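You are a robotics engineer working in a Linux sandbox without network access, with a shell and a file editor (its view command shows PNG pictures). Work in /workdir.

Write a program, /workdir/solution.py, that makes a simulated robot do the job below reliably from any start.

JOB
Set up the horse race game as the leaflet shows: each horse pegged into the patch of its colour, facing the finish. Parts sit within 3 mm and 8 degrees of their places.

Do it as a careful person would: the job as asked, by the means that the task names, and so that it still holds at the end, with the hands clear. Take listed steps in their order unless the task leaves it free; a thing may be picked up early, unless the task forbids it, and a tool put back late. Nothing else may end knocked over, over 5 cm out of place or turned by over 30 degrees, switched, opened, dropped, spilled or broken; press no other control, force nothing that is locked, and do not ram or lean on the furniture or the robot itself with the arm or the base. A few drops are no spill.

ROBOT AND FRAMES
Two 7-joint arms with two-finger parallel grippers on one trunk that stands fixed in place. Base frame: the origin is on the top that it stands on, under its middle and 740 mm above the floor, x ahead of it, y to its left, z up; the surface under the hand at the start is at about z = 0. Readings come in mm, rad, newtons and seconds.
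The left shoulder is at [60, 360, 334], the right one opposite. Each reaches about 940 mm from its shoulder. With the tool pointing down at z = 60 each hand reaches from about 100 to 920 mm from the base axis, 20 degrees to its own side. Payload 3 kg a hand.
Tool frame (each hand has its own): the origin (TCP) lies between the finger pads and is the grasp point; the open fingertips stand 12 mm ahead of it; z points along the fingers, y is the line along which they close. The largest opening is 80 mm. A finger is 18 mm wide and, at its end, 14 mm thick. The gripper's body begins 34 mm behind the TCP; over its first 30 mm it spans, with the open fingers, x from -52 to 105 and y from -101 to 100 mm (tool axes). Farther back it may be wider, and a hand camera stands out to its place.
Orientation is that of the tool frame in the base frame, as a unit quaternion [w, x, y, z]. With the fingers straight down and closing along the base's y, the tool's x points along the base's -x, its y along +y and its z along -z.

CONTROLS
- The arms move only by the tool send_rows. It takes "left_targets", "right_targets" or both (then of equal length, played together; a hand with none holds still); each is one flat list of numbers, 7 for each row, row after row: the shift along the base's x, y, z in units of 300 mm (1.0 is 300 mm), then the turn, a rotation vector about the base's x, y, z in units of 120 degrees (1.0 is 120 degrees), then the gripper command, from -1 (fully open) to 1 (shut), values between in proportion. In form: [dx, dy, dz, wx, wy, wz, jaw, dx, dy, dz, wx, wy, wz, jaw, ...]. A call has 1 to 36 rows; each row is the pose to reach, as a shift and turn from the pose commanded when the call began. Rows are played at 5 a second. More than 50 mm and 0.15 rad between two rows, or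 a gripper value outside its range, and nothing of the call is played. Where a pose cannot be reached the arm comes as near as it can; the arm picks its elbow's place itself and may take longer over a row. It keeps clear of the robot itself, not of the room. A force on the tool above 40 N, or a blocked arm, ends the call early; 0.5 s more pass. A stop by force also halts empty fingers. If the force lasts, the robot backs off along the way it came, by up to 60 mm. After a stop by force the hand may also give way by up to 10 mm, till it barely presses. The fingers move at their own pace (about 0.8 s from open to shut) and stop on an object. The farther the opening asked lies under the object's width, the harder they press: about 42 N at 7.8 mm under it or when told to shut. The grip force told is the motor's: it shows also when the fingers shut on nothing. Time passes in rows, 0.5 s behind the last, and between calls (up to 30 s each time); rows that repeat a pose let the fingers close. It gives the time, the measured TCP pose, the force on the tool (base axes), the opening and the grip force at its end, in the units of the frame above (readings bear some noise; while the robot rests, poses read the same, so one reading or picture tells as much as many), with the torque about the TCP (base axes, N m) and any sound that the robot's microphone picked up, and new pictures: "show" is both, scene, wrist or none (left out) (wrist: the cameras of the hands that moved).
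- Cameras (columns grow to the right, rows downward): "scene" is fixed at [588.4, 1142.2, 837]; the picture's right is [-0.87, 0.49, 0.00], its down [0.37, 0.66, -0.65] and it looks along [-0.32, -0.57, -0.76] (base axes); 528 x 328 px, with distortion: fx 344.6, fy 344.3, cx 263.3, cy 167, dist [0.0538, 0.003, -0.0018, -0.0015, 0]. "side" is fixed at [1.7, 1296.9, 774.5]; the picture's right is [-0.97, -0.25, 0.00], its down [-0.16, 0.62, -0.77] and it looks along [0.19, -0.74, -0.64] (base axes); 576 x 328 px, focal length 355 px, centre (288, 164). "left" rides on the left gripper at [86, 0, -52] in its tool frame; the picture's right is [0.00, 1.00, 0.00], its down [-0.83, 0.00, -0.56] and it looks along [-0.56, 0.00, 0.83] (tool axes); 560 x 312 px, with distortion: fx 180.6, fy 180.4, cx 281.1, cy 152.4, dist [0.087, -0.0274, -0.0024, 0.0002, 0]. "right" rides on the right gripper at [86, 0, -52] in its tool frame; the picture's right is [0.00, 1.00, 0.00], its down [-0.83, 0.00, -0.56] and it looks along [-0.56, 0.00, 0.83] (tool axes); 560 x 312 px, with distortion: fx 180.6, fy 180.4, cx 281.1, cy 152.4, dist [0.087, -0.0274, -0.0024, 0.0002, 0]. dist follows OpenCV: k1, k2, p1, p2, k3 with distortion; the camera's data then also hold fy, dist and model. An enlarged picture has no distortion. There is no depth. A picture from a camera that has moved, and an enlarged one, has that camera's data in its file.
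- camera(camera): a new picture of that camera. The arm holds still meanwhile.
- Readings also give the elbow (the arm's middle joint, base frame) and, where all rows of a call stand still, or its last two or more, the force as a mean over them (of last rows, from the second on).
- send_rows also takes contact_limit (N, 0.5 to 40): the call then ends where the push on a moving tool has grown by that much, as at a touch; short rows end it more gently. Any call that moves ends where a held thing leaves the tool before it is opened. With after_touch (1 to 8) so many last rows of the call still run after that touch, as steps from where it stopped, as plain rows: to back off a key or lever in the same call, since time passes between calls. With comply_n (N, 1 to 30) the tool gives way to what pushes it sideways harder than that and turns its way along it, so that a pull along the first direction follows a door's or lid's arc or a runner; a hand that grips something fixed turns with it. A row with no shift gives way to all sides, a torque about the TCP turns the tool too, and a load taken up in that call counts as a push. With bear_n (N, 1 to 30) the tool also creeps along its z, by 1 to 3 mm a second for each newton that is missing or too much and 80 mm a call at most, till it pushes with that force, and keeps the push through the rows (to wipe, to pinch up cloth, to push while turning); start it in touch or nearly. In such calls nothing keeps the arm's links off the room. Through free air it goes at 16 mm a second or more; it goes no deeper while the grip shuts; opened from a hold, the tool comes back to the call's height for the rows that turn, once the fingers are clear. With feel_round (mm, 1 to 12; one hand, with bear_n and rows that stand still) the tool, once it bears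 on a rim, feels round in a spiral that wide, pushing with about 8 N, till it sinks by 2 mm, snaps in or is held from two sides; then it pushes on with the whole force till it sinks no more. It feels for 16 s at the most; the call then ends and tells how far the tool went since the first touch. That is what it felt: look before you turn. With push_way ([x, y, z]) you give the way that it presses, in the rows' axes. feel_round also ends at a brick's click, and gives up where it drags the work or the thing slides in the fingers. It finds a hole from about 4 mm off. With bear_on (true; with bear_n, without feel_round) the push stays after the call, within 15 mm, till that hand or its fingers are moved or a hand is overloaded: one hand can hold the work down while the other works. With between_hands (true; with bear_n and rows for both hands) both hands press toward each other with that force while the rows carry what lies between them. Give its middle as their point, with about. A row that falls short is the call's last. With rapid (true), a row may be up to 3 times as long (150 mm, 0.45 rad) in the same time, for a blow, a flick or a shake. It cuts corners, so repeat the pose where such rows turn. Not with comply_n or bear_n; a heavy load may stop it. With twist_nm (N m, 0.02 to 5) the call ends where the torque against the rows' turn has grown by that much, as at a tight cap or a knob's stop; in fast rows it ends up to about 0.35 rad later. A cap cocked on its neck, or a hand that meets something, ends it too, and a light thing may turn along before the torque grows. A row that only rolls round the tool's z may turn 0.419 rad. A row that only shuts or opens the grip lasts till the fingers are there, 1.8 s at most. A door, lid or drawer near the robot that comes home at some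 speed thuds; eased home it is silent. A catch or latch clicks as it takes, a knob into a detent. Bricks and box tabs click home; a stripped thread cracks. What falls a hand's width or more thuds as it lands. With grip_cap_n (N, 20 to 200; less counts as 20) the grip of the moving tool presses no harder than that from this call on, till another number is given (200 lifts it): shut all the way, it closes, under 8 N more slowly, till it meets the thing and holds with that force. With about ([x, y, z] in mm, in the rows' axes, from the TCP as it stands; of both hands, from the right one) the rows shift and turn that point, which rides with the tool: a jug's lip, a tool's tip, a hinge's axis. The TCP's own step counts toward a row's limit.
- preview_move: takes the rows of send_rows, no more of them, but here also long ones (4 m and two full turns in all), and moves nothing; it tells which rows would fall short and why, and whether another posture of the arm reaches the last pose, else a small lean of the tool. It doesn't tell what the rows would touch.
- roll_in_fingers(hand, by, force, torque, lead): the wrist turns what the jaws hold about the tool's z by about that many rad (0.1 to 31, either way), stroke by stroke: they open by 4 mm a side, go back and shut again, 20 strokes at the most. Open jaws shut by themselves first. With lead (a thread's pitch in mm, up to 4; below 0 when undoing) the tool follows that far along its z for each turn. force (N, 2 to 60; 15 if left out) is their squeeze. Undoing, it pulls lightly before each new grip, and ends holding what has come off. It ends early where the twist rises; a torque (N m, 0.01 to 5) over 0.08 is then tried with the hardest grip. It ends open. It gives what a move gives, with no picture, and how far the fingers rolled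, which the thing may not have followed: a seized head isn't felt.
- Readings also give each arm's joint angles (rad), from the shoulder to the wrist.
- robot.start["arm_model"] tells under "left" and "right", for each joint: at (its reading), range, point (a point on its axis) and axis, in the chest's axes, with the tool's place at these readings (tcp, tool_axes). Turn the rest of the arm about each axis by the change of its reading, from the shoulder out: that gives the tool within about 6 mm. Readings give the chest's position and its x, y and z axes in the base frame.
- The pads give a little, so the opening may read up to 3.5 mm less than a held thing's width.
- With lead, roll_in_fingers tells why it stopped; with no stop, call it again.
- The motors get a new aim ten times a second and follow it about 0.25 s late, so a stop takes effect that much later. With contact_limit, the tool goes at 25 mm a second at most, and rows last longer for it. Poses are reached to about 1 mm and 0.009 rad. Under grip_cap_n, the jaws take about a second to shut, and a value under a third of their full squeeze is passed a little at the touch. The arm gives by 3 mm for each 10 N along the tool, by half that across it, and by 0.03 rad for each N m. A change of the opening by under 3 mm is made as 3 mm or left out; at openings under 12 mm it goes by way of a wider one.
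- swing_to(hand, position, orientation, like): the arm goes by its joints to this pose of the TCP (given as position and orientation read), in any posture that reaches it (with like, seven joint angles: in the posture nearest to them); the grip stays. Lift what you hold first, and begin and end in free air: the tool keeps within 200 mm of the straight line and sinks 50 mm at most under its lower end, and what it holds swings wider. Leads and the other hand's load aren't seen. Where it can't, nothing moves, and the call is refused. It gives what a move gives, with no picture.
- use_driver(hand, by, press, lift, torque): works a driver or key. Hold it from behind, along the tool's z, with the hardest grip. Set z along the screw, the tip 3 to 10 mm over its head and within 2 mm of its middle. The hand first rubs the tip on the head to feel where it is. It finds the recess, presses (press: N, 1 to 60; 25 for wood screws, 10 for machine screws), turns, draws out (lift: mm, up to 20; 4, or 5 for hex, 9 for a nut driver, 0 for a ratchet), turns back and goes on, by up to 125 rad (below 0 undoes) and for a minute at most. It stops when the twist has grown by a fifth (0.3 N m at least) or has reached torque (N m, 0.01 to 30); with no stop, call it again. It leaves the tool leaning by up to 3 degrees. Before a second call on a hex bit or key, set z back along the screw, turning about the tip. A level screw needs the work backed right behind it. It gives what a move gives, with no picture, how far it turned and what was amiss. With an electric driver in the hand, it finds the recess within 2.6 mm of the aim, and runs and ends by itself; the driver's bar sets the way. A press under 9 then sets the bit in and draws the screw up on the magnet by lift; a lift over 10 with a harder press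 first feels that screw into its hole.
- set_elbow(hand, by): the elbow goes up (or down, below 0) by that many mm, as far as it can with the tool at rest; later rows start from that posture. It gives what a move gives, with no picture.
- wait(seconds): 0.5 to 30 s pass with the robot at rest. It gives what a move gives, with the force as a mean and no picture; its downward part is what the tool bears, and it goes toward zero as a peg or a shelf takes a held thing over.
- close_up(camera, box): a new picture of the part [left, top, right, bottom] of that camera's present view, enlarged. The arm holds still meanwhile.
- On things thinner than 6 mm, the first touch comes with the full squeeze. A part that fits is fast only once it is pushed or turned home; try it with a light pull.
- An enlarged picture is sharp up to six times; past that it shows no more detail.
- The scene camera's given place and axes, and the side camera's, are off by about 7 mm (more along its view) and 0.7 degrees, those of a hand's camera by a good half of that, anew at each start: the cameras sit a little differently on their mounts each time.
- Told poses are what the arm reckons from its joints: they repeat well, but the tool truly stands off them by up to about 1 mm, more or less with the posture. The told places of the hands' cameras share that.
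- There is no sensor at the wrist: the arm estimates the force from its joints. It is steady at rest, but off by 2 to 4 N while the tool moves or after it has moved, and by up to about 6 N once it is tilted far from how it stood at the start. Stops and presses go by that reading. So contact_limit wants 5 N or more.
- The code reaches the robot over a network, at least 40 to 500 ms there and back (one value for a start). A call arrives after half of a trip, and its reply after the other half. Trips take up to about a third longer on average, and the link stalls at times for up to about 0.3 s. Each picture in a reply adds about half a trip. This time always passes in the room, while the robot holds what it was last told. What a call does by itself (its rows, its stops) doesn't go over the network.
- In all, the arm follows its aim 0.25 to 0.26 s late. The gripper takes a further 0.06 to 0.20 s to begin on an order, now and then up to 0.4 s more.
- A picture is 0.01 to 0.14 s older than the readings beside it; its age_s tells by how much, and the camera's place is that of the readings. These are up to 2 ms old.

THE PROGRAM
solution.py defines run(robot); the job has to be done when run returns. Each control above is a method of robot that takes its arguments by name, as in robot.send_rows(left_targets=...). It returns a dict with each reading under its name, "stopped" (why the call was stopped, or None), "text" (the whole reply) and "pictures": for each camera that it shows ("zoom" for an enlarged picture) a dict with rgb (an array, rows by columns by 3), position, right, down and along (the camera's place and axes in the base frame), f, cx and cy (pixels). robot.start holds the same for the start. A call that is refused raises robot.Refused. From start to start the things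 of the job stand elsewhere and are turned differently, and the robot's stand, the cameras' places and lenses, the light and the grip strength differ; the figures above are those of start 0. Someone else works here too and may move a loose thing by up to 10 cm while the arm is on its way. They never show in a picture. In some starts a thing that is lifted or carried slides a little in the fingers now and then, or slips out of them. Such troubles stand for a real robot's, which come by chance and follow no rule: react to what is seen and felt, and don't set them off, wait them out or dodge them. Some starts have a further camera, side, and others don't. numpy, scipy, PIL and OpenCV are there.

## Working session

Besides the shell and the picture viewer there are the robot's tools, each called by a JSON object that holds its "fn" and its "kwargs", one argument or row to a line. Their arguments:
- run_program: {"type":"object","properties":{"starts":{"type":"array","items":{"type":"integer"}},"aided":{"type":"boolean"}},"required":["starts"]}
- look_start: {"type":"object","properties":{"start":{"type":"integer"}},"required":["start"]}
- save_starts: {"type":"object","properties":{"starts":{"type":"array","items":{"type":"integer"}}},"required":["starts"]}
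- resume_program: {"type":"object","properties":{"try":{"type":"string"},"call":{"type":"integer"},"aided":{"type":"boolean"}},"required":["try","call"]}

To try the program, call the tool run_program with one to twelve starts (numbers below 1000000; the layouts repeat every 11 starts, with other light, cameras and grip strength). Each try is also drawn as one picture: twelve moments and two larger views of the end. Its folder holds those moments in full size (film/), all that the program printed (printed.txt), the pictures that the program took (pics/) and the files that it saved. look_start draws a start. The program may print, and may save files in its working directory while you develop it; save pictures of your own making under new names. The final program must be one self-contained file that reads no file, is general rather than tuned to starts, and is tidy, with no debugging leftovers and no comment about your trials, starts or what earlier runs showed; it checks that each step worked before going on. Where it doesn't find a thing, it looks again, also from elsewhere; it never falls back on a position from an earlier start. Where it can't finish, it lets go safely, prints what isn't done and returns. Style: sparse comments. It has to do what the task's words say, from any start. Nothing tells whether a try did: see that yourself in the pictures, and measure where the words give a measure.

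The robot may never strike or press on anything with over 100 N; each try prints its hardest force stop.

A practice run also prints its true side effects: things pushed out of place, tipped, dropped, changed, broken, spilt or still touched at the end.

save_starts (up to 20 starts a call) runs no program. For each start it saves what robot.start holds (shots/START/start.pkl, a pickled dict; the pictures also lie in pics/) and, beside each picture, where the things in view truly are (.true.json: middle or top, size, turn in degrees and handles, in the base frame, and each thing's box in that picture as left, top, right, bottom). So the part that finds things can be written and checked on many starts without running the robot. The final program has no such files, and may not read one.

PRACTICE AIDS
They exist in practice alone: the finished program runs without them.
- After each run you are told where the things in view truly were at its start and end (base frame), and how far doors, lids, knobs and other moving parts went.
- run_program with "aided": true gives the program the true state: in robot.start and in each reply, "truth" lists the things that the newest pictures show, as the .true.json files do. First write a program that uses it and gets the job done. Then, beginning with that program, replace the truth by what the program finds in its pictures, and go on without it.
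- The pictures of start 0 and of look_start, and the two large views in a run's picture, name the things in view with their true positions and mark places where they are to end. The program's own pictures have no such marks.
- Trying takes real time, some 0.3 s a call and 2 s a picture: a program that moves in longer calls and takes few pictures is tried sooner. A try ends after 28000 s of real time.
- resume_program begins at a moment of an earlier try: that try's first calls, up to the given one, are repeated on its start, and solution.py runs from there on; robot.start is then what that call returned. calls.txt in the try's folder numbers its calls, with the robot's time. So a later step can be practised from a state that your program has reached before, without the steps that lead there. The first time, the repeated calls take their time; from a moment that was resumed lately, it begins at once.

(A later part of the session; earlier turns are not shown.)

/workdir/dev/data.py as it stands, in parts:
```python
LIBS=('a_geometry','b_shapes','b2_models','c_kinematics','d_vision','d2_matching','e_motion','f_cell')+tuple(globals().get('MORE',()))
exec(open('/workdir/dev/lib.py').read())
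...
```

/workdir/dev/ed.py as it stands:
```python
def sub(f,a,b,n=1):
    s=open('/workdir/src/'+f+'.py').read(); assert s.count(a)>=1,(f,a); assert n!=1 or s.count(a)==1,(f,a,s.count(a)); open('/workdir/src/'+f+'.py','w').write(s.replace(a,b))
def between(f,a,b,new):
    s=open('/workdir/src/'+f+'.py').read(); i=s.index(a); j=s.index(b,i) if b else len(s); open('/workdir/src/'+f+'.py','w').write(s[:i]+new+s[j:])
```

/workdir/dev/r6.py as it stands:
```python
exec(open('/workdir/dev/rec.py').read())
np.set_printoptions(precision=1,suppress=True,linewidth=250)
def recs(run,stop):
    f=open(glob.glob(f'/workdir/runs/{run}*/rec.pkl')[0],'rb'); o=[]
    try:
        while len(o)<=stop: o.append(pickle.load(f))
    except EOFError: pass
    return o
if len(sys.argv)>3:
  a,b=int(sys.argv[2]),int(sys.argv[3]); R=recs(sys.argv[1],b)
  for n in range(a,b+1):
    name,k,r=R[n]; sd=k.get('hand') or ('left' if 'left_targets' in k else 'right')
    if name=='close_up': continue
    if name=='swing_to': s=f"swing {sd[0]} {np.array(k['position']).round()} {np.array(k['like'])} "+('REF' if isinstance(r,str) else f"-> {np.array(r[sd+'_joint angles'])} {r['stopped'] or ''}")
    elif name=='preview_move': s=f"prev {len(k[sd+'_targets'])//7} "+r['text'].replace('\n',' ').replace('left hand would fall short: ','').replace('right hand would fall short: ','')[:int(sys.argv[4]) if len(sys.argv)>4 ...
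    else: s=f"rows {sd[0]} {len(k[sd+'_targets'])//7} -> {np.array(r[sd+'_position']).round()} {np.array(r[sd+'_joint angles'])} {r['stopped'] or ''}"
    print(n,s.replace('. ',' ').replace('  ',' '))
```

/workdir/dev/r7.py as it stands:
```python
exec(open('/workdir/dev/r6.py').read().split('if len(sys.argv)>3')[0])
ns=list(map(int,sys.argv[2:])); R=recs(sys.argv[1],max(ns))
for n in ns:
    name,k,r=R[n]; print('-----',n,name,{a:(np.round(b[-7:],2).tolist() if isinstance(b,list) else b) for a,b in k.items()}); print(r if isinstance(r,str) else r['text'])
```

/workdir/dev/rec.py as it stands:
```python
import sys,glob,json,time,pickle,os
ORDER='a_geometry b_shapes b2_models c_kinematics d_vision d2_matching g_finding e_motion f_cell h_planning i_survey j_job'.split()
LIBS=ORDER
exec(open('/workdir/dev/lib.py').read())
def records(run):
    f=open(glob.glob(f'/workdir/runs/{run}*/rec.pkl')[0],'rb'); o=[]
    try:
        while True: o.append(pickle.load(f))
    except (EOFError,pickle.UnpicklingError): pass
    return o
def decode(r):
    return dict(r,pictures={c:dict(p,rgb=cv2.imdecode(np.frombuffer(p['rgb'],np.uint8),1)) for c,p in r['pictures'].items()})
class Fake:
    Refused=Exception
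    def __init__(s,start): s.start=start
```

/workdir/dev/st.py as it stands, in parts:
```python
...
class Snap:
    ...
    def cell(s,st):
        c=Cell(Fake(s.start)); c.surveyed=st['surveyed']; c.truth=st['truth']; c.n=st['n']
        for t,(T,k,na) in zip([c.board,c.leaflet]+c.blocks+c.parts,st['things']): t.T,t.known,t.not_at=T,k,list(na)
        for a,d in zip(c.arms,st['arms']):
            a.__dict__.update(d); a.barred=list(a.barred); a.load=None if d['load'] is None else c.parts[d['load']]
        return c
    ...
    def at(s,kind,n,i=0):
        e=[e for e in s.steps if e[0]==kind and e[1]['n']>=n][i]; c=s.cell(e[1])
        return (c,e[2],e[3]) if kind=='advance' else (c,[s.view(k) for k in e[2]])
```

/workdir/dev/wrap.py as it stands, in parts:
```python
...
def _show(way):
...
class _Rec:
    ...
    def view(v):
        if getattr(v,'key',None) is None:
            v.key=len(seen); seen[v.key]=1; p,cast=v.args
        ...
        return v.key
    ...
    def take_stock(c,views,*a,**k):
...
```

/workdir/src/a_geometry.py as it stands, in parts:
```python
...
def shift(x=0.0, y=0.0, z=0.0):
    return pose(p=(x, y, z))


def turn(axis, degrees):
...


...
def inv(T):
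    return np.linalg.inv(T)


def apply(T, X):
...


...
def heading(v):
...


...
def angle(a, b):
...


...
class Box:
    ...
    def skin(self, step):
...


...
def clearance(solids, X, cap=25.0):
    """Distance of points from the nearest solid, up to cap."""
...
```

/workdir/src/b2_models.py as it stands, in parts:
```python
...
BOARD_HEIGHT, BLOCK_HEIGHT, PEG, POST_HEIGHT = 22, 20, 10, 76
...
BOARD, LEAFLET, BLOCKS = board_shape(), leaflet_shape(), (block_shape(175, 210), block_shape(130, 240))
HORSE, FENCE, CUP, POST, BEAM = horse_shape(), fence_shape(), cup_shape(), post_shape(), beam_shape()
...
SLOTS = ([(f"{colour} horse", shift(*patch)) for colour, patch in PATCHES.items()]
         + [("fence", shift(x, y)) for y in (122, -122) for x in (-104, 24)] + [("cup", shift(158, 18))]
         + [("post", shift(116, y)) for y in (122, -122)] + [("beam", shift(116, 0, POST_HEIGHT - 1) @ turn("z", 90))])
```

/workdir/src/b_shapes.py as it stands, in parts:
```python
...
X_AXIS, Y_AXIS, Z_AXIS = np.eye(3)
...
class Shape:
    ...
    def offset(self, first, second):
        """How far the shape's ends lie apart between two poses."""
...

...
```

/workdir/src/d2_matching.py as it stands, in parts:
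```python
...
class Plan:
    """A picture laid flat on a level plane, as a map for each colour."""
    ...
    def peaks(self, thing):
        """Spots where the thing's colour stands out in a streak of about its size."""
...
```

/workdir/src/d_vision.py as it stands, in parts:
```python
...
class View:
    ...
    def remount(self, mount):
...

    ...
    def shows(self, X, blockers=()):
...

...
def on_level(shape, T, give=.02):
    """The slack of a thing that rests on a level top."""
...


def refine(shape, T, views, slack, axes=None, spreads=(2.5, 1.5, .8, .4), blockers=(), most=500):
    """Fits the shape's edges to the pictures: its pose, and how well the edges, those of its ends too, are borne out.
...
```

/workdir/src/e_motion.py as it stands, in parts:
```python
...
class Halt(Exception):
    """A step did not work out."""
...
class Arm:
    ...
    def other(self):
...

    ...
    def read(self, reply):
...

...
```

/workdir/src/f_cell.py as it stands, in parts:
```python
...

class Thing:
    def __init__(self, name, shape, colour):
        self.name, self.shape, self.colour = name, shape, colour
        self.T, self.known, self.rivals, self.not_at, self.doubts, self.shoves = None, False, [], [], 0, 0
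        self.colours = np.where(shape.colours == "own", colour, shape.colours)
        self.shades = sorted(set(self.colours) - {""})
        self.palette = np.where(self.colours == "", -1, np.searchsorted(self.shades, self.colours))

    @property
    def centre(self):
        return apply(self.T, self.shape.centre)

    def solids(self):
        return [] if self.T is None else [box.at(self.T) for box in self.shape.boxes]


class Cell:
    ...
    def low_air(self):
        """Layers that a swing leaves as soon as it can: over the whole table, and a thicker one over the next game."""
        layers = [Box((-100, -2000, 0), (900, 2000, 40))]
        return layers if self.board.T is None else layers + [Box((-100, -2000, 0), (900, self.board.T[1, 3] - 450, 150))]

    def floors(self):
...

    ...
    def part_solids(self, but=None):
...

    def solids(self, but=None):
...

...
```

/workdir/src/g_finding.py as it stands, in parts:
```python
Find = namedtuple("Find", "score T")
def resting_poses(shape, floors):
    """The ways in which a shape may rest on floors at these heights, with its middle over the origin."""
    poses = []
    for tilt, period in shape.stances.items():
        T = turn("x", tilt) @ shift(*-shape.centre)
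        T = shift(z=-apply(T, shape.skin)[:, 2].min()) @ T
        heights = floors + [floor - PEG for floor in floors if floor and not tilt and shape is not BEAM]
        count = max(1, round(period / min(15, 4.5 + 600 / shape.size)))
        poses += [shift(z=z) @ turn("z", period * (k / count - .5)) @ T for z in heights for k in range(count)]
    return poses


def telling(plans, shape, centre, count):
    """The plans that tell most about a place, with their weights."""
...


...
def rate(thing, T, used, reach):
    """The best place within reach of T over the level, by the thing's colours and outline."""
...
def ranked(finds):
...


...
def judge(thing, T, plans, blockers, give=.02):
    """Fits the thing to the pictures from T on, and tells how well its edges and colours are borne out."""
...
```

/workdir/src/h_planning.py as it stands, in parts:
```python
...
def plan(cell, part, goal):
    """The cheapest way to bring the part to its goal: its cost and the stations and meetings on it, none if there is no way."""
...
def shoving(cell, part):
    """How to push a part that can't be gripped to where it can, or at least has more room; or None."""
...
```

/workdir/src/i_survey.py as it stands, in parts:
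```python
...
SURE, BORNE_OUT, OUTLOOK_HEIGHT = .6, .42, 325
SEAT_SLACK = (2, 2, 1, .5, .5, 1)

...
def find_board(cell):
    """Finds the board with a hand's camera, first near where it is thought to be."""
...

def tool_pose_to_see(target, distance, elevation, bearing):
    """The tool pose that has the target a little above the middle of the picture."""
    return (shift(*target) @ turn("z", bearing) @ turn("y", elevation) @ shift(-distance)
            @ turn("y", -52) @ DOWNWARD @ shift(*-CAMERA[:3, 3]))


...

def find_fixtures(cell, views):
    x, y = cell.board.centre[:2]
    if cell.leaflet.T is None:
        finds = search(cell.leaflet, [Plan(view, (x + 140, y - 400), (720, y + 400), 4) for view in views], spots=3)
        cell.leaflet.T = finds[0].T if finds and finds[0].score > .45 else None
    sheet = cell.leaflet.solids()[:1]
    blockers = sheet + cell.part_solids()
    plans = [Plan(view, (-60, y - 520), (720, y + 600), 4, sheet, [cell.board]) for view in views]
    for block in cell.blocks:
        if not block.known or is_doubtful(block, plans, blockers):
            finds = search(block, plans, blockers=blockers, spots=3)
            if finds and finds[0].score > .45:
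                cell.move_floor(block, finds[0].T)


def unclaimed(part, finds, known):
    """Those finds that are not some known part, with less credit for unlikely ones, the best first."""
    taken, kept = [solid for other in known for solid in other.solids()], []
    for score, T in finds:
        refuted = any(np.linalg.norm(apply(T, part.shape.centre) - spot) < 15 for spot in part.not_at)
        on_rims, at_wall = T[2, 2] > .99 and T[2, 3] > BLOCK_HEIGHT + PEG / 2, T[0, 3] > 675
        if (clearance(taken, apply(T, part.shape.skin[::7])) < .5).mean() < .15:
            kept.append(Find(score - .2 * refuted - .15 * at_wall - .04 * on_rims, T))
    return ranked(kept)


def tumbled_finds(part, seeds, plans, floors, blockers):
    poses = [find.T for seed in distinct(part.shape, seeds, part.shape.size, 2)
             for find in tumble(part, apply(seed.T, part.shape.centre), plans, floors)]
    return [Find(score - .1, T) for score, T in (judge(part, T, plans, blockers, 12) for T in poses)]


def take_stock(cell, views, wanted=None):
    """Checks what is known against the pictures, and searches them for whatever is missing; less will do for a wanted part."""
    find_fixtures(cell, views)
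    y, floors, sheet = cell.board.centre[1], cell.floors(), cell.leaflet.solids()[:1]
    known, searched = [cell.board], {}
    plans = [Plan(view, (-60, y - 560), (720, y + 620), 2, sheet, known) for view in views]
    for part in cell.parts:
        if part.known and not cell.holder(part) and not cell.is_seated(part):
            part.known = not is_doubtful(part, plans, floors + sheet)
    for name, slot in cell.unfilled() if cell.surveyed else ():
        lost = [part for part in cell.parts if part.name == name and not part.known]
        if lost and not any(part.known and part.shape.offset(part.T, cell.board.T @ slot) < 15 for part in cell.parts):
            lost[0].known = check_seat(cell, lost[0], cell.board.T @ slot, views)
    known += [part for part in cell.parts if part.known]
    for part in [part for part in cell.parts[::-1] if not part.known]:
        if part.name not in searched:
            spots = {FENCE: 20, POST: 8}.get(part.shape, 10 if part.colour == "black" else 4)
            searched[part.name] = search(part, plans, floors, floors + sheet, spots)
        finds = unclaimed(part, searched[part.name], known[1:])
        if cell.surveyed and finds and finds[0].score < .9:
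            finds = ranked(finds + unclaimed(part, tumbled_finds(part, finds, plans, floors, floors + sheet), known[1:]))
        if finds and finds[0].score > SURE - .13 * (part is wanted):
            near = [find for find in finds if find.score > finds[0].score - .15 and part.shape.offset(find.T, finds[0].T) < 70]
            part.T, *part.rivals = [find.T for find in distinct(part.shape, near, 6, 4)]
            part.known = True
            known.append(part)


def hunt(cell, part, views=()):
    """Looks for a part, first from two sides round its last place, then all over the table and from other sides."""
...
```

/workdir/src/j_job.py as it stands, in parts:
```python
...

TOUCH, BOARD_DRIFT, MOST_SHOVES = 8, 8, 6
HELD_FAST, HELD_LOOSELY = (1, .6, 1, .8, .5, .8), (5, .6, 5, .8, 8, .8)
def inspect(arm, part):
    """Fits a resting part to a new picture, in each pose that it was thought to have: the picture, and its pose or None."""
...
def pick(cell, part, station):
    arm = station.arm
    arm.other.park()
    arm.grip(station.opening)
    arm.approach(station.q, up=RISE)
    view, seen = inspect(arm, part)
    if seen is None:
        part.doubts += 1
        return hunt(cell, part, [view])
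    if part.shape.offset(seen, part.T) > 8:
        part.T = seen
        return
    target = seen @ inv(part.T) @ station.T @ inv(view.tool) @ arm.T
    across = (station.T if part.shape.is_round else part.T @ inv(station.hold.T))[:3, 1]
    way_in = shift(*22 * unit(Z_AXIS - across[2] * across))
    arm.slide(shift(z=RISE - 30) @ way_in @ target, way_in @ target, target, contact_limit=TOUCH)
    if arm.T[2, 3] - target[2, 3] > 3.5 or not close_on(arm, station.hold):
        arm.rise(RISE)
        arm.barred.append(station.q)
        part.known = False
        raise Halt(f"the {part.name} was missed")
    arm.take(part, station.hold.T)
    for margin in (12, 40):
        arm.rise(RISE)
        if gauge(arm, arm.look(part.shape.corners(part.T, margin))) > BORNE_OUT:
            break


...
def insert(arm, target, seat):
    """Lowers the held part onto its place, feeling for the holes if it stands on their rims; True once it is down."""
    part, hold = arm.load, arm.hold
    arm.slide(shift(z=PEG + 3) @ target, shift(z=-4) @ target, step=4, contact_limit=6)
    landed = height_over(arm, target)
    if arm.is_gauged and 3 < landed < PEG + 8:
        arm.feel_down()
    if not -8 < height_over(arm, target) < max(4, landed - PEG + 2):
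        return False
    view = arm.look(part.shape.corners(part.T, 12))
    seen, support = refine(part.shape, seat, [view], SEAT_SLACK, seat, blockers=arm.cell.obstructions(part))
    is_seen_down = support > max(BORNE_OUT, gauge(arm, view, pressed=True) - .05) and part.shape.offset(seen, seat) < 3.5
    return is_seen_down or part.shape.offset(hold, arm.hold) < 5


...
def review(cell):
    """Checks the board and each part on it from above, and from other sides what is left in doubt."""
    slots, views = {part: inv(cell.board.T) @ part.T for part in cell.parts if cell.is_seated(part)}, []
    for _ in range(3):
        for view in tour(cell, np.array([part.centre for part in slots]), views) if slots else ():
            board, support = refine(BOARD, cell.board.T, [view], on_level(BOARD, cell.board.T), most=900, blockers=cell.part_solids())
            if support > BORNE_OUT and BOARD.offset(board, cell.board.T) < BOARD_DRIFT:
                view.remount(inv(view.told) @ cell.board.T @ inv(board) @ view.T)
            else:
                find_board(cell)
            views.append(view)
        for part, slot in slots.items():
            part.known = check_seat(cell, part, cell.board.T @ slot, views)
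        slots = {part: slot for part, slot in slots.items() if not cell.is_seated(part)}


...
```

```bash
cd /workdir; awk '$1>=262 && $1<=303' runs/031_start668/log.txt | cut -c1-5,17-200 | sed 's/  */ /g'; awk '$1>=429 && $1<=438' runs/031_start668/log.txt | cut -c1-5,17-200 | sed 's/  */ /g'; python3 dev/r7.py 031_start668 435 | cut -c1-400 | head -30
```

```text
 264 fit inspect fence 0.69 [ 0.4 0.2 0.2 -0. -0. 0.1] yaw -90.0 tilt 0.1 
 266 closed True 9.0 10
 268 gauge 0.67 0.67 0.67 0.67 0.55 0.60 0.67 0.59 n8 0.67 [0.7 0.2 0.4] [-0.4 0. 0.6] tilt 0.1 
 268 plan fence [ 224.2 -797.4 89.4] 7.1 [r c7.1 tilt46 roll8 at[55. 0. 31.] w10+7]
 268 place
 272 gauge 0.68 0.68 0.69 0.69 0.59 0.57 0.69 0.58 n8 0.69 [0.7 0.1 0. ] [-0.3 -0. 0.8] tilt 7.8 
 272 fit aim board 0.70 [-0.1 -0.1 -0.1 0. 0. -0.1] yaw -92.0 tilt 0.0 
 274 gauge 0.70 0.70 0.70 0.70 0.55 0.57 0.67 0.60 n8 0.70 [ 0.8 0.1 -0.1] [-0.3 -0. 0.6] tilt 8.3 
 274 fit aim board 0.72 [-0.1 0.1 0. 0. 0. 0. ] yaw -92.0 tilt 0.1 
 275 rows r 7 [ 216.8 -459.5 61.6] F [ 0.2 -1.9 1.9] w 9.0 the force on the tool changed by as much as was a
 276 rows r 2 [ 216.1 -459.7 54.7] F [ 0.4 -0.4 2.9] w 9.0 it sank and bears again, or is held from two side
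 276 INSERT False 4.9 [-0.9 -1.1 3.1]
 278 gauge 0.69 0.70 0.69 0.70 0.53 0.64 0.68 0.62 n8 0.70 [ 0.8 0.2 -0.1] [-0.3 -0.1 0.7] tilt 8.3 
 278 fit aim board 0.72 [ 0.1 0. -0.1 0. 0. 0. ] yaw -91.9 tilt 0.1 
 279 rows r 7 [ 215.8 -458.8 60.8] F [ 0.7 -2.1 1.3] w 9.0 the force on the tool changed by as much as was a
 280 rows r 2 [ 215.1 -462.4 52.2] F [0.9 0.7 2.2] w 9.0 it sank and bears again, or is held from two side
 280 INSERT False 4.3 [-1.6 -3.6 0.5]
 282 gauge 0.53 0.59 0.59 0.59 0.63 0.53 0.63 0.53 n8 0.63 SLID [ 3.1 0. -4.6] [ 0. -0.8 0.3] tilt 7.2 
 282 fit aim board 0.30 [1.5 0.3 3.4 0.1 0. 0.6] yaw -91.4 tilt 0.1 
 284 REFUSED swing_to right [ 330. -712.2 325. ] it found no way there; nothing moved
 286 rows r 30 [ 212.7 -461.4 122.2] F [0.1 0.1 0.8] w 0.0 the held thing left the tool; the commanded pose 
 286 HALT in place the fence slipped out
 286 HUNT fence
 292 tour [array([ 526.8, -471.8, 350. ])]
 297 tour [array([ 421.8, -206.8, 349.8])]
 297 seat fence False False 0.20 0.19 0.16 0.21 
 297 seat fence False False 0.13 0.14 0.17 0.12 
 297 search fence [(1.01, 445, -407, 32), (0.8, 443, -405, 42), (0.79, 447, -408, 42), (0.53, 449, -401, 32), (0.51, 204, -411, 42)]
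 297 tumbled fence [(0.67, 452, -404, 77, 48), (0.66, 452, -396, 75, 55), (0.66, 453, -401, 79, 51), (0.66, 452, -404, 77, 47)]
 297 stock; missing [] True
 297 found fence [ 447.3 -408.2 41.8] tilt 0 0 
 297 plan fence [ 447.3 -408.2 41.8] 17.3 [r c4.2 tilt17 roll-8 at[-50. 0. 33.] w10+16] [r c10.3 tilt17 roll-8 at[-50. 0. 33.] w10+7]
 297 pick
 302 fit inspect fence 0.46 [-2.3 -2. -0.1 -0. 0. -0.3] yaw -88.7 tilt 0.2 
 302 HUNT fence
 429 tour [array([ 332.1, -804.4, 350.6])]
 429 search board [(0.91, 325, -513, 11), (0.91, 325, -513, 11), (0.5, 325, -513, 11), (0.35, 311, -508, 11), (0.29, 474, -514, 11)]
 429 board [ 324.9 -513.2 22. ] -88.7
 429 HALT in place the board was not where it had been
 429 plan fence [ 330.4 -722.5 268.8] 7.1 [r c7.1 tilt46 roll8 at[54. 0. 31.] w10+7]
 429 place
 432 gauge 0.66 0.66 0.66 0.66 0.58 0.66 0.66 0.59 n8 0.66 [-0.1 0.2 -0.4] [-0.3 0. -0. ] tilt 8.3 
 432 fit aim board 0.70 [ 0.3 0.4 -0.2 0. 0. -0.1] yaw -88.8 tilt 0.1 
 433 rows r 3 [ 198.4 -465.4 101.2] F [ 0.6 -2.7 -1.6] w 9.0 the force on the tool changed by as much as was a
 434 gauge 0.67 0.67 0.67 0.67 0.60 0.67 0.67 0.59 n8 0.67 [ 0. 0.2 -0.5] [-0.2 -0. 0.2] tilt 8.3 
 434 fit aim board 0.69 [ 0.3 -0.4 0.2 0. 0. -0. ] yaw -88.8 tilt 0.0 
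 435 rows r 15 [ 197.6 -466.2 93. ] F [ 0.6 -3. 0.3] w 9.0 the force on the tool changed by as much as was a
 435 INSERT False 41.4 [-0.3 -0.8 41.3]
 436 rows r 2 [ 198.1 -466.6 92.9] F [ 0.9 -2.5 3.2] w 9.0 the force on the tool changed by as much as was a
 437 gauge 0.61 0.62 0.62 0.62 0.58 0.62 0.62 0.54 n8 0.62 [ 0.1 0.2 -0.8] [ 0. -0. 0.2] tilt 7.6 
 437 fit aim board 0.69 [-0.1 0.2 -0.2 0. 0. -0. ] yaw -88.8 tilt 0.0 
 438 rows r 13 [ 197.9 -466.7 92.9] F [ 1.3 -3. 3.3] w 9.0 the force on the tool changed by as much as was a
 438 INSERT False 41.5 [ 0. -1.5 41.4]
----- 435 send_rows {'right_targets': [-0.0, 0.0, -0.18, -0.0, 0.0, -0.0, 1.0], 'contact_limit': 6}
t: 1020.4
left_position: [474.9, 360.3, 401.7]
left_orientation: [0.002, 0.391, 0.921, 0.002]
left_force: [1.4, -0.4, 1.4]
left_ft_torque: [-0.23, 0.14, -0.09]
left_grip_width: 18.0
left_finger_force: 0.0
left_joint angles: [0.012, -0.454, -0.01, 2.353, -0.007, 1.237, -0.798]
left_elbow: [-3.8, 362.1, 654.0]
right_position: [197.6, -466.2, 93.0]
right_orientation: [-0.228, 0.623, 0.679, 0.315]
right_force: [0.6, -3.0, 0.3]
right_ft_torque: [0.36, -0.02, 0.49]
right_grip_width: 9.0
right_finger_force: 39.3
right_joint angles: [0.733, 0.75, -1.532, 2.918, 1.093, 1.529, -0.475]
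right_elbow: [277.0, -274.9, 563.0]
right joints allow a turn about the tool's z of: [2.618, -3.491]
chest position: [0.1, 0.1, 334.0]
chest axes: [[1.0, 0.0, 0.0], [0.0, 1.0, 0.0], [0.0, 0.0, 1.0]]
stops so far: 1, the hardest at 40 N
stopped in row 4 (right hand): the force on the tool changed by as much as was asked; the commanded pose now lies on the row's line, as far along as the tool got
```

```bash
cd /workdir; grep -n "stances" src/*; grep -n "class Shape" -A32 src/b_shapes.py | head -60; cat > dev/t5.py <<'E'
exec(open('/workdir/dev/st.py').read())
S=Snap('031_start661')
for n in (211,255,300):
    c,views=S.at('stock',n); p=[p for p in c.parts if p.colour=='black'][0]
    y=c.board.centre[1]; sheet=c.leaflet.solids()[:1]; floors=c.floors()
    plans=[Plan(v,(-60,y-560),(720,y+620),2,sheet,[c.board]+[q for q in c.parts if q.known]) for v in views]
    for yaw in (-35,145):
      for pitch in (4.5,-4.5):
        T=shift(549,484,25)@turn('z',yaw)@turn('x',180)@turn('y',pitch)@shift(*-HORSE.centre)
        used=telling(plans,HORSE,np.array([549,484,25.]),3)
        f=rate(p,T,used[:2] and [(w/sum(u[0] for u in used[:2]),pl) for w,pl in used[:2]],10); j=judge(p,f.T,plans,floors+sheet)
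        print(n,yaw,pitch,f'rate {f.score:.2f} judge {j.score:.2f}',apply(j.T,HORSE.centre),round(heading(j.T[:3,0])),apply(T,HORSE.hull)[:,2].min().round(1))
    print([ (round(float(s),2),sp.round()) for s,sp in sorted((pk for pl in plans for pk in pl.peaks(p)),key=lambda k:-k[0]) if np.linalg.norm(sp-[549,484])<45][:4], sorted((round(float(pk[0]),2) for pl in plans for pk in pl.peaks(p)),reverse=True)[:30:3])
E
python3 dev/t5.py
```

```text
src/b_shapes.py:109:    def __init__(self, pieces, stances, marks=(), paint=None, boxes=None, convex=False, turns=1):
src/b_shapes.py:110:        self.stances, self.is_round = stances, turns == ROUND
src/g_finding.py:9:    for tilt, period in shape.stances.items():
src/i_survey.py:93:    distances, elevations, bearings = lattice((230, 290, 380), (38, 50, 65, 80), np.arange(0, 360, 20)).T
src/i_survey.py:97:        q, cost = arm.best_postures(np.array([tool_pose_to_see(target, *way) for way in zip(distances, elevations, bearings)]))
src/i_survey.py:98:        cost += 2 * (distances > 300) + 1.5 * (elevations < 45) + sum(3 * np.cos(np.radians(bearings - old)).clip(0) ** 2 for old in taken)
src/i_survey.py:102:                views.append(arm.look(target + lattice((-1, 1), (-1, 1), (0,)) * distances[i] / 4))
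102:class Shape:
103-    """Edges and coloured skin of a thing in its own frame, which has x along it and z up from its seat.
104-
105-    Stances are the tilts at which it can rest, each with the range of headings worth trying.
106-    Turns is in how many headings it looks alike.
107-    """
108-
109-    def __init__(self, pieces, stances, marks=(), paint=None, boxes=None, convex=False, turns=1):
110-        self.stances, self.is_round = stances, turns == ROUND
111-        self.symmetries = np.array([turn("z", 360 * k / turns) for k in range(turns)])
112-        self.edges = np.vstack([p.edges for p in pieces] + list(marks))
113-        skin = np.vstack([p.skin for p in pieces])
114-        colours = np.concatenate([np.full(len(p.skin), p.colour, dtype="U8") for p in pieces])
115-        outer = ~np.any([p.contains(skin[:, :3] + .3 * skin[:, 3:]) for p in pieces], 0)
116-        self.skin, self.normals, self.colours = skin[outer, :3], skin[outer, 3:], colours[outer]
117-        if paint:
118-            paint(self.skin, self.normals, self.colours)
119-        self.lo, self.hi = self.skin.min(0), self.skin.max(0)
120-        self.centre, self.size = (self.lo + self.hi) / 2, np.linalg.norm(self.hi - self.lo)
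121-        self.boxes = boxes or [Box(self.lo, self.hi)]
122-        self.hull = np.vstack([box.skin(max(9, self.size / 25)) for box in self.boxes])
123-        self.filled = None
124-        if not convex:
125-            axes = [np.arange(lo - .75, hi + 1, .5) for lo, hi in zip(self.lo, self.hi)]
126-            cells = lattice(*axes).reshape(*map(len, axes), 3)
127-            self.filled = np.any([p.contains(cells) for p in pieces], 0)
128-
129-    def corners(self, T=EYE, margin=0):
130-        return apply(T, lattice(*zip(self.lo - margin, self.hi + margin)))
131-
132-    def offset(self, first, second):
133-        """How far the shape's ends lie apart between two poses."""
134-        ends = self.corners() * [not self.is_round, 0, 1]
211 -35 4.5 rate 0.47 judge 0.76 [548.7 484.7  25. ] -35 0.7
211 -35 -4.5 rate 0.39 judge 0.58 [549.2 483.4  25. ] -37 -2.3
211 145 4.5 rate 0.44 judge 0.59 [546.1 486.4  25. ] 144 0.7
211 145 -4.5 rate 0.48 judge 0.71 [548.1 485.   25. ] 145 -2.3
[(0.62, array([545., 502.])), (0.27, array([545., 494.]))] [0.62, 0.22, 0.15, 0.07]
255 -35 4.5 rate 0.47 judge 0.78 [548.6 484.6  25. ] -34 0.7
255 -35 -4.5 rate 0.39 judge 0.60 [548.8 483.5  25. ] -34 -2.3
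255 145 4.5 rate 0.44 judge 0.62 [546.8 485.5  25. ] 145 0.7
255 145 -4.5 rate 0.48 judge 0.74 [548. 485.  25.] 145 -2.3
[(0.63, array([533., 510.])), (0.62, array([545., 502.])), (0.47, array([585., 494.])), (0.43, array([513., 486.]))] [0.72, 0.62, 0.57, 0.51, 0.43, 0.29, 0.27, 0.24, 0.22, 0.21]
300 -35 4.5 rate 0.49 judge 0.74 [549.  484.2  25. ] -35 0.7
300 -35 -4.5 rate 0.44 judge 0.57 [547.2 485.   25. ] -37 -2.3
300 145 4.5 rate 0.44 judge 0.61 [546.9 485.5  25. ] 144 0.7
300 145 -4.5 rate 0.50 judge 0.70 [548.7 484.3  25. ] 145 -2.3
[(0.63, array([533., 510.])), (0.62, array([545., 502.])), (0.47, array([585., 494.])), (0.45, array([553., 494.]))] [0.72, 0.63, 0.58, 0.52, 0.48, 0.43, 0.37, 0.29, 0.28, 0.27]
```

```bash
cd /workdir; cat > /tmp/e.py <<'E'
exec(open('/workdir/dev/ed.py').read())
sub('b_shapes','    Stances are the tilts at which it can rest, each with the range of headings worth trying.','    Stances are the rolls and pitches at which it can rest, each with the range of headings worth trying.')
import re
s=open('/workdir/src/b2_models.py').read()
def conv(m):
    d=eval(m.group(0)); return '['+', '.join(f'({k}, 0, {v})' for k,v in d.items())+']'
s,n=re.subn(r'\{0: \d+(, -?[\d.]+: \d+)*\}',conv,s); print(n)
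open('/workdir/src/b2_models.py','w').write(s)
sub('b2_models','(-93, 0, 360)]','(-93, 0, 360), (180, 4.5, 360)]')
sub('g_finding','''    for tilt, period in shape.stances.items():
        T = turn("x", tilt) @ shift(*-shape.centre)''','''    for roll, pitch, period in shape.stances:
        T = turn("x", roll) @ turn("y", pitch) @ shift(*-shape.centre)''')
sub('g_finding','if floor and not tilt and','if floor and not roll and')
sub('f_cell','''class Thing:''','''NEXT_GAME = 425


class Thing:''')
sub('f_cell','self.board.T[1, 3] - 450, 150))]','self.board.T[1, 3] - NEXT_GAME, 150))]')
sub('f_cell','''        self.T, self.known, self.rivals, self.not_at, self.doubts, self.shoves = None, False, [], [], 0, 0
''','''        self.T, self.known, self.is_sure = None, False, True
        self.rivals, self.not_at, self.doubts, self.shoves = [], [], 0, 0
''')
between('i_survey','def unclaimed(','def tumbled_finds','''def unclaimed(cell, part, finds):
    """Those finds that are not some known part, with less credit for unlikely ones, the best first."""
    taken, kept = [solid for other in cell.parts if other.known for solid in other.solids()], []
    for score, T in finds:
        refuted = any(np.linalg.norm(apply(T, part.shape.centre) - spot) < 15 for spot in part.not_at)
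        on_rims = T[2, 2] > .99 and T[2, 3] > BLOCK_HEIGHT + PEG / 2
        outside = T[0, 3] > 675 or (T[1, 3] < cell.board.T[1, 3] - NEXT_GAME and part.shape is not BEAM)
        if (clearance(taken, apply(T, part.shape.skin[::7])) < .5).mean() < .15:
            kept.append(Find(score - .2 * refuted - .15 * outside - .04 * on_rims, T))
    return ranked(kept)


''')
sub('i_survey','unclaimed(part, searched[part.name], known[1:])','unclaimed(cell, part, searched[part.name])')
sub('i_survey','unclaimed(part, tumbled_finds(part, finds, plans, floors, floors + sheet), known[1:])','unclaimed(cell, part, tumbled_finds(part, finds, plans, floors, floors + sheet))')
sub('i_survey','''            part.known = True
            known.append(part)''','''            part.known, part.is_sure = True, finds[0].score > SURE
            known.append(part)''')
sub('j_job','''    view, seen = inspect(arm, part)
    if seen is not None and part.shape.offset(seen, part.T) > 8:''','''    view, seen = inspect(arm, part)
    if seen is None and not part.is_sure:
        part.not_at.append(part.centre)
        return hunt(cell, part, [view])
    if seen is not None and part.shape.offset(seen, part.T) > 8:''')
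sub('i_survey','''def tool_pose_to_see(''','''def confirm_board(cell, view):
    """Sets a picture right by the board in it, or finds the board anew if it isn't where it had been."""
    board, support = refine(BOARD, cell.board.T, [view], on_level(BOARD, cell.board.T), most=900, blockers=cell.part_solids())
    if support > BORNE_OUT and BOARD.offset(board, cell.board.T) < BOARD_DRIFT:
        view.remount(inv(view.told) @ cell.board.T @ inv(board) @ view.T)
    else:
        find_board(cell)


def tool_pose_to_see(''')
between('j_job','            board, support = refine(BOARD, cell.board.T, [view], on_level','            views.append(view)','            confirm_board(cell, view)\n')
sub('j_job','TOUCH, BOARD_DRIFT, MOST_SHOVES = 8, 8, 6','TOUCH, MOST_SHOVES = 8, 6')
sub('i_survey','SEAT_SLACK = (2, 2, 1, .5, .5, 1)','BOARD_DRIFT, SEAT_SLACK = 8, (2, 2, 1, .5, .5, 1)')
sub('i_survey','''def find_fixtures(cell, views):
''','''def find_fixtures(cell, views):
    shares = [view.shows(apply(cell.board.T, BOARD.skin[::50])).mean() for view in views]
    if cell.surveyed and max(shares, default=0) > .35:
        confirm_board(cell, views[np.argmax(shares)])
''')
sub('j_job','< max(4, landed - PEG + 2):','< max(6, landed - PEG + 2):')
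E
python3 /tmp/e.py; grep -n "Shape(" src/b2_models.py | cut -c1-190; for s in 667; do grep -B12 -A3 "was missed" runs/031_start$s/log.txt | cut -c1-5,17-220 | sed 's/  */ /g'; done; grep -l "40 N" runs/031_start667/calls.txt; for s in 664 670; do grep -B7 -A12 "not seen to be" runs/031_start$s/log.txt | grep -v gauge| cut -c1-5,17-200 | sed 's/  */ /g'; done
```

```text
8
31:    return Shape(pieces, [(0, 0, 360), (93, 0, 360), (-93, 0, 360), (180, 4.5, 360)], marks, paint, boxes)
38:    return Shape(posts + rails + [peg(-48), peg(48)], [(0, 0, 180), (90, 0, 360), (180, 0, 180)], boxes=boxes, turns=2)
44:    return Shape([lathe(profile, "own"), peg()], [(0, 0, 0), (87, 0, 360), (180, 0, 0)], boxes=boxes, turns=ROUND)
57:    return Shape([shaft, tip, peg()], [(0, 0, 0), (91.6, 0, 360)], marks, paint, boxes, turns=ROUND)
64:    return Shape([slab(-134, 134, 0, 26, 8, "own", 1.2, 2)], [(0, 0, 180), (90, 0, 180)], paint=paint, convex=True, turns=2)
68:    return Shape([slab(-length / 2, length / 2, -BLOCK_HEIGHT, 0, width / 2, "own", 1.5, 4)], [(0, 0, 180)], convex=True, turns=2)
85:    return Shape([prism(outline, 210, "", 0, 4)], [(0, 0, 40)], marks, paint, boxes, convex=True)
109:    return Shape([slab(-180, 180, -BOARD_HEIGHT, 0, 136, "", 1.5, 4)], [(0, 0, 360)], marks, paint, convex=True)
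 127 gauge 0.63 0.64 0.56 0.56 0.65 0.64 0.65 0.64 n8 0.65 [ 0.1 0. -0.5] [0.1 0.3 0.1] tilt 0.1 
 127 fit aim board 0.77 [ 0. 0.3 0.2 -0.1 0.1 -0.1] yaw -90.2 tilt 0.1 
 128 rows l 7 [425.2 513. 52.2] F [0.1 0. 0.6] w 9.9 the force on the tool changed by as much as was a
 129 rows l 2 [425.3 511.5 43.2] F [-1.1 0. 1.3] w 9.9 it sank and bears again, or is held from two side
 130 gauge 0.73 0.56 0.57 0.58 0.72 0.68 0.66 n7 0.73 [-0.1 0.1 -0.9] [-0.1 0.3 0.2] tilt 0.3 
 130 INSERT True -0.1 [ 0.8 -1.5 -0.3]
 133 seat red horse True True 0.61 0.51 0.56 0.49 
 133 === black horse [-68. -90. 0.]
 133 plan black horse [177.1 648.3 6.3] 20.5 [l c2.6 tilt1 roll-1 at[-3. -8. 15.] w30+15] <meet [308. 306. 186.] w50> <meet [297. 292. 182.] w10> [l c3.5 tilt45 roll0 at[-13. -0. 26.] w10+7]
 133 pick
 137 fit inspect horse 0.72 [ 0.2 -1.2 -0.3 -0. 0. -0.8] yaw 147.5 tilt 93.0 
 138 rows l 4 [180.7 645.2 18.6] F [ 0. -0.6 1.3] w 45.9 the force on the tool passed its limit at 40 N (t
 139 HALT in pick the black horse was missed
 139 HUNT black horse
 144 tour [array([327.4, 838.6, 381.1])]
 151 tour [array([391. , 613. , 381.5]), array([520.9, 713.4, 381.2])]
 253 fit aim board 0.60 [-0.6 -2.8 -0.5 0.1 -0. -0. ] yaw -91.1 tilt 0.1 
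 255 fit aim board 0.66 [ 0.3 -0.2 -0.2 0.1 -0.1 -0.1] yaw -91.2 tilt 0.1 
 256 rows l 7 [433.8 458.7 45.3] F [-0.4 -1. -0.7] w 8.0 the force on the tool changed by as much as was a
 257 INSERT True 0.4 [-0.3 0. -0. ]
 260 seat fence True False 0.60 0.52 0.67 0.58 
 260 HALT in place the fence is not seen to be down
 260 plan fence [435. 484.8 37.4] 0.1 [l c0.1 tilt6 roll0 at[24. 0. 19.] w8+14] [l c0.1 tilt0 roll0 at[24. 0. 19.] w8+7]
 260 pick
 264 fit inspect fence 0.68 [ 0.5 -0. -0. -0. 0. 0.2] yaw -90.9 tilt 5.9 
 266 closed True 8.0 8
 268 plan fence [433.7 484.4 92.4] 0.1 [l c0.1 tilt2 roll-0 at[23. 0. 24.] w9+7]
 268 place
 271 fit aim board 0.61 [-0.2 0.1 -0.3 0.1 -0.1 0.1] yaw -91.1 tilt 0.2 
 273 fit aim board 0.63 [ 0.3 -0.1 -0.2 0.1 -0.1 -0. ] yaw -91.1 tilt 0.2 
 274 rows l 7 [434.6 460.3 58.5] F [-0.4 0.3 -0.6] w 8.0 the force on the tool changed by as much as was a
 306 fit aim board 0.64 [ 0.3 0.3 -0.7 0.1 -0. -0. ] yaw -90.7 tilt 0.1 
 307 rows r 7 [198.5 105. 52.5] F [ 1.9 -0.2 0.8] w 7.9 the force on the tool changed by as much as was a
 308 rows r 2 [197.3 101.8 43.1] F [ 0.6 -0.8 -0.2] w 7.9 it sank and bears again, or is held from two side
 309 INSERT True 1.7 [-0.3 -3.3 1.3]
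 312 seat fence True False 0.56 0.61 0.53 0.65 
 312 HALT in place the fence is not seen to be down
 312 plan fence [197.5 72.9 37.3] 0.3 [r c0.1 tilt6 roll0 at[24. 0. 19.] w8+14] [r c0.1 tilt0 roll0 at[24. 0. 19.] w8+7]
 312 pick
 316 fit inspect fence 0.49 [-0.2 -0.5 0.3 0. 0. 0.1] yaw -90.0 tilt 5.9 
 316 HUNT fence
 323 tour [array([400.5, 245.8, 357.4]), array([ 403.6, -198.6, 357.9])]
 336 tour [array([531.1, 45.8, 357.9]), array([139.5, 236.4, 374.8])]
 336 seat fence True True 0.49 0.35 0.35 0.35 
 336 stock; missing [] True
 336 found fence [198.1 77.6 32. ] tilt 0 0 
 336 === fence [ 24. -122. 0.]
 336 plan fence [ 225.1 -295.8 30. ] 2.3 [l c0.3 tilt15 roll-0 at[-49. 0. 23.] w10+14] [l c0.2 tilt15 roll0 at[-49. 0. 23.] w10+7]
 336 pick
```

```bash
cd /workdir; cat > dev/t6.py <<'E'
exec(open('/workdir/dev/st.py').read())
def find_board(c): print('   FIND BOARD'); raise Halt('x')
k=int(sys.argv[1])
for run in sorted(glob.glob('/workdir/runs/031_*')+glob.glob('/workdir/runs/030_*'))[k::2]:
    S=Snap(run.split('/')[-1]); c0,_,_=S.at('advance',0)
    c,views=S.at('stock',0); t=time.time(); take_stock(c,views)
    worst=max((min(p.shape.offset(p.T,q.T) for q in c0.parts if q.name==p.name and q.T is not None),p.name) for p in c.parts if p.known)
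    print(run[-3:],'missing',[p.name for p in c.parts if not p.known],'worst',worst,f'{time.time()-t:.0f}s',flush=True)
    for e in [e for e in S.steps if e[0]=='stock' and e[1]['surveyed']][:6]:
        c,views=S.at('stock',e[1]['n']); sh=[v.shows(apply(c.board.T,BOARD.skin[::50])).mean() for v in views]; v=views[np.argmax(sh)]
        b,s=refine(BOARD,c.board.T,[v],on_level(BOARD,c.board.T),most=900,blockers=c.part_solids())
        print('     ',e[1]['n'],f'share {max(sh):.2f} sup {s:.2f} off {BOARD.offset(b,c.board.T):.1f}')
if k==0:
    S=Snap('031_start661'); c,views=S.at('stock',211); take_stock(c,views); p=[p for p in c.parts if p.colour=='black'][0]
    print(p.known,p.centre,angle(p.T[:3,2],Z_AXIS),heading(p.T[:3,0]),len(p.rivals)); t=time.time()
    print(_show(plan(c,p,c.board.T@SLOTS[3][1])),time.time()-t)
    s=shoving(c,p); print(s and (s.arm.side,s.T[:3,3],s.closing[:3,3]))
E
export OMP_NUM_THREADS=1 OPENBLAS_NUM_THREADS=1; (python3 dev/t6.py 0 > /tmp/a0.txt 2>&1 & python3 dev/t6.py 1 > /tmp/a1.txt 2>&1; wait); cat /tmp/a0.txt /tmp/a1.txt | sed 's/np.float64//'
```

```text
552 missing [] worst ((0.0037050336186562676), 'orange horse') 39s
661 missing ['fence'] worst ((3.461344230806095e-13), 'black horse') 36s
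      211 share 0.42 sup 0.77 off 1.1
      255 share 1.00 sup 0.76 off 0.3
      300 share 1.00 sup 0.73 off 0.8
      337 share 1.00 sup 0.75 off 0.3
      385 share 1.00 sup 0.73 off 0.6
      408 share 0.00 sup 0.00 off 0.0
663 missing [] worst ((4.0996530221808757e-13), 'black horse') 34s
665 missing ['fence'] worst ((0.015980721913811547), 'purple horse') 40s
      396 share 0.13 sup 0.70 off 3.0
667 missing [] worst ((0.04883128045603051), 'black horse') 41s
      151 share 0.26 sup 0.60 off 2.4
      260 share 0.04 sup 0.62 off 3.2
669 missing [] worst ((3.8657704262548816e-13), 'red horse') 37s
      350 share 0.83 sup 0.61 off 1.8
True [549.2 484.4  22.8] 175.4999684180467 -36.24153049080595 2
16.2 [l c6.9 tilt35 roll0 at[-14.   0.  16.] w10+32] <meet [387. 226. 265.] w62> [r c0.7 tilt30 roll0 at[-0. -0. 22.] w62+7] 8.194890260696411
('left', array([495.8, 440.7,  39.8]), array([16.7, 21.8,  0. ]))
660 missing [] worst ((8.144010102896851e-13), 'fence') 39s
      280 share 0.62 sup 0.65 off 1.3
      295 share 0.10 sup 0.64 off 3.2
      398 share 0.30 sup 0.67 off 1.2
662 missing [] worst ((5.22529789649811e-13), 'fence') 41s
      113 share 0.06 sup 0.81 off 2.2
664 missing ['post'] worst ((3.457650183405701e-13), 'purple horse') 38s
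      296 share 0.07 sup 0.61 off 1.6
      365 share 0.23 sup 0.56 off 0.8
666 missing ['post'] worst ((0.026294293356299504), 'red horse') 32s
668 missing [] worst ((0.010503615981814199), 'orange horse') 37s
      297 share 0.64 sup 0.10 off 2.6
      312 share 0.83 sup 0.15 off 4.0
      328 share 0.83 sup 0.14 off 4.0
      344 share 0.82 sup 0.15 off 4.2
      360 share 0.82 sup 0.14 off 4.3
      376 share 0.83 sup 0.15 off 3.9
670 missing [] worst ((3.5952690092104947e-13), 'fence') 36s
      336 share 0.81 sup 0.52 off 2.2
```

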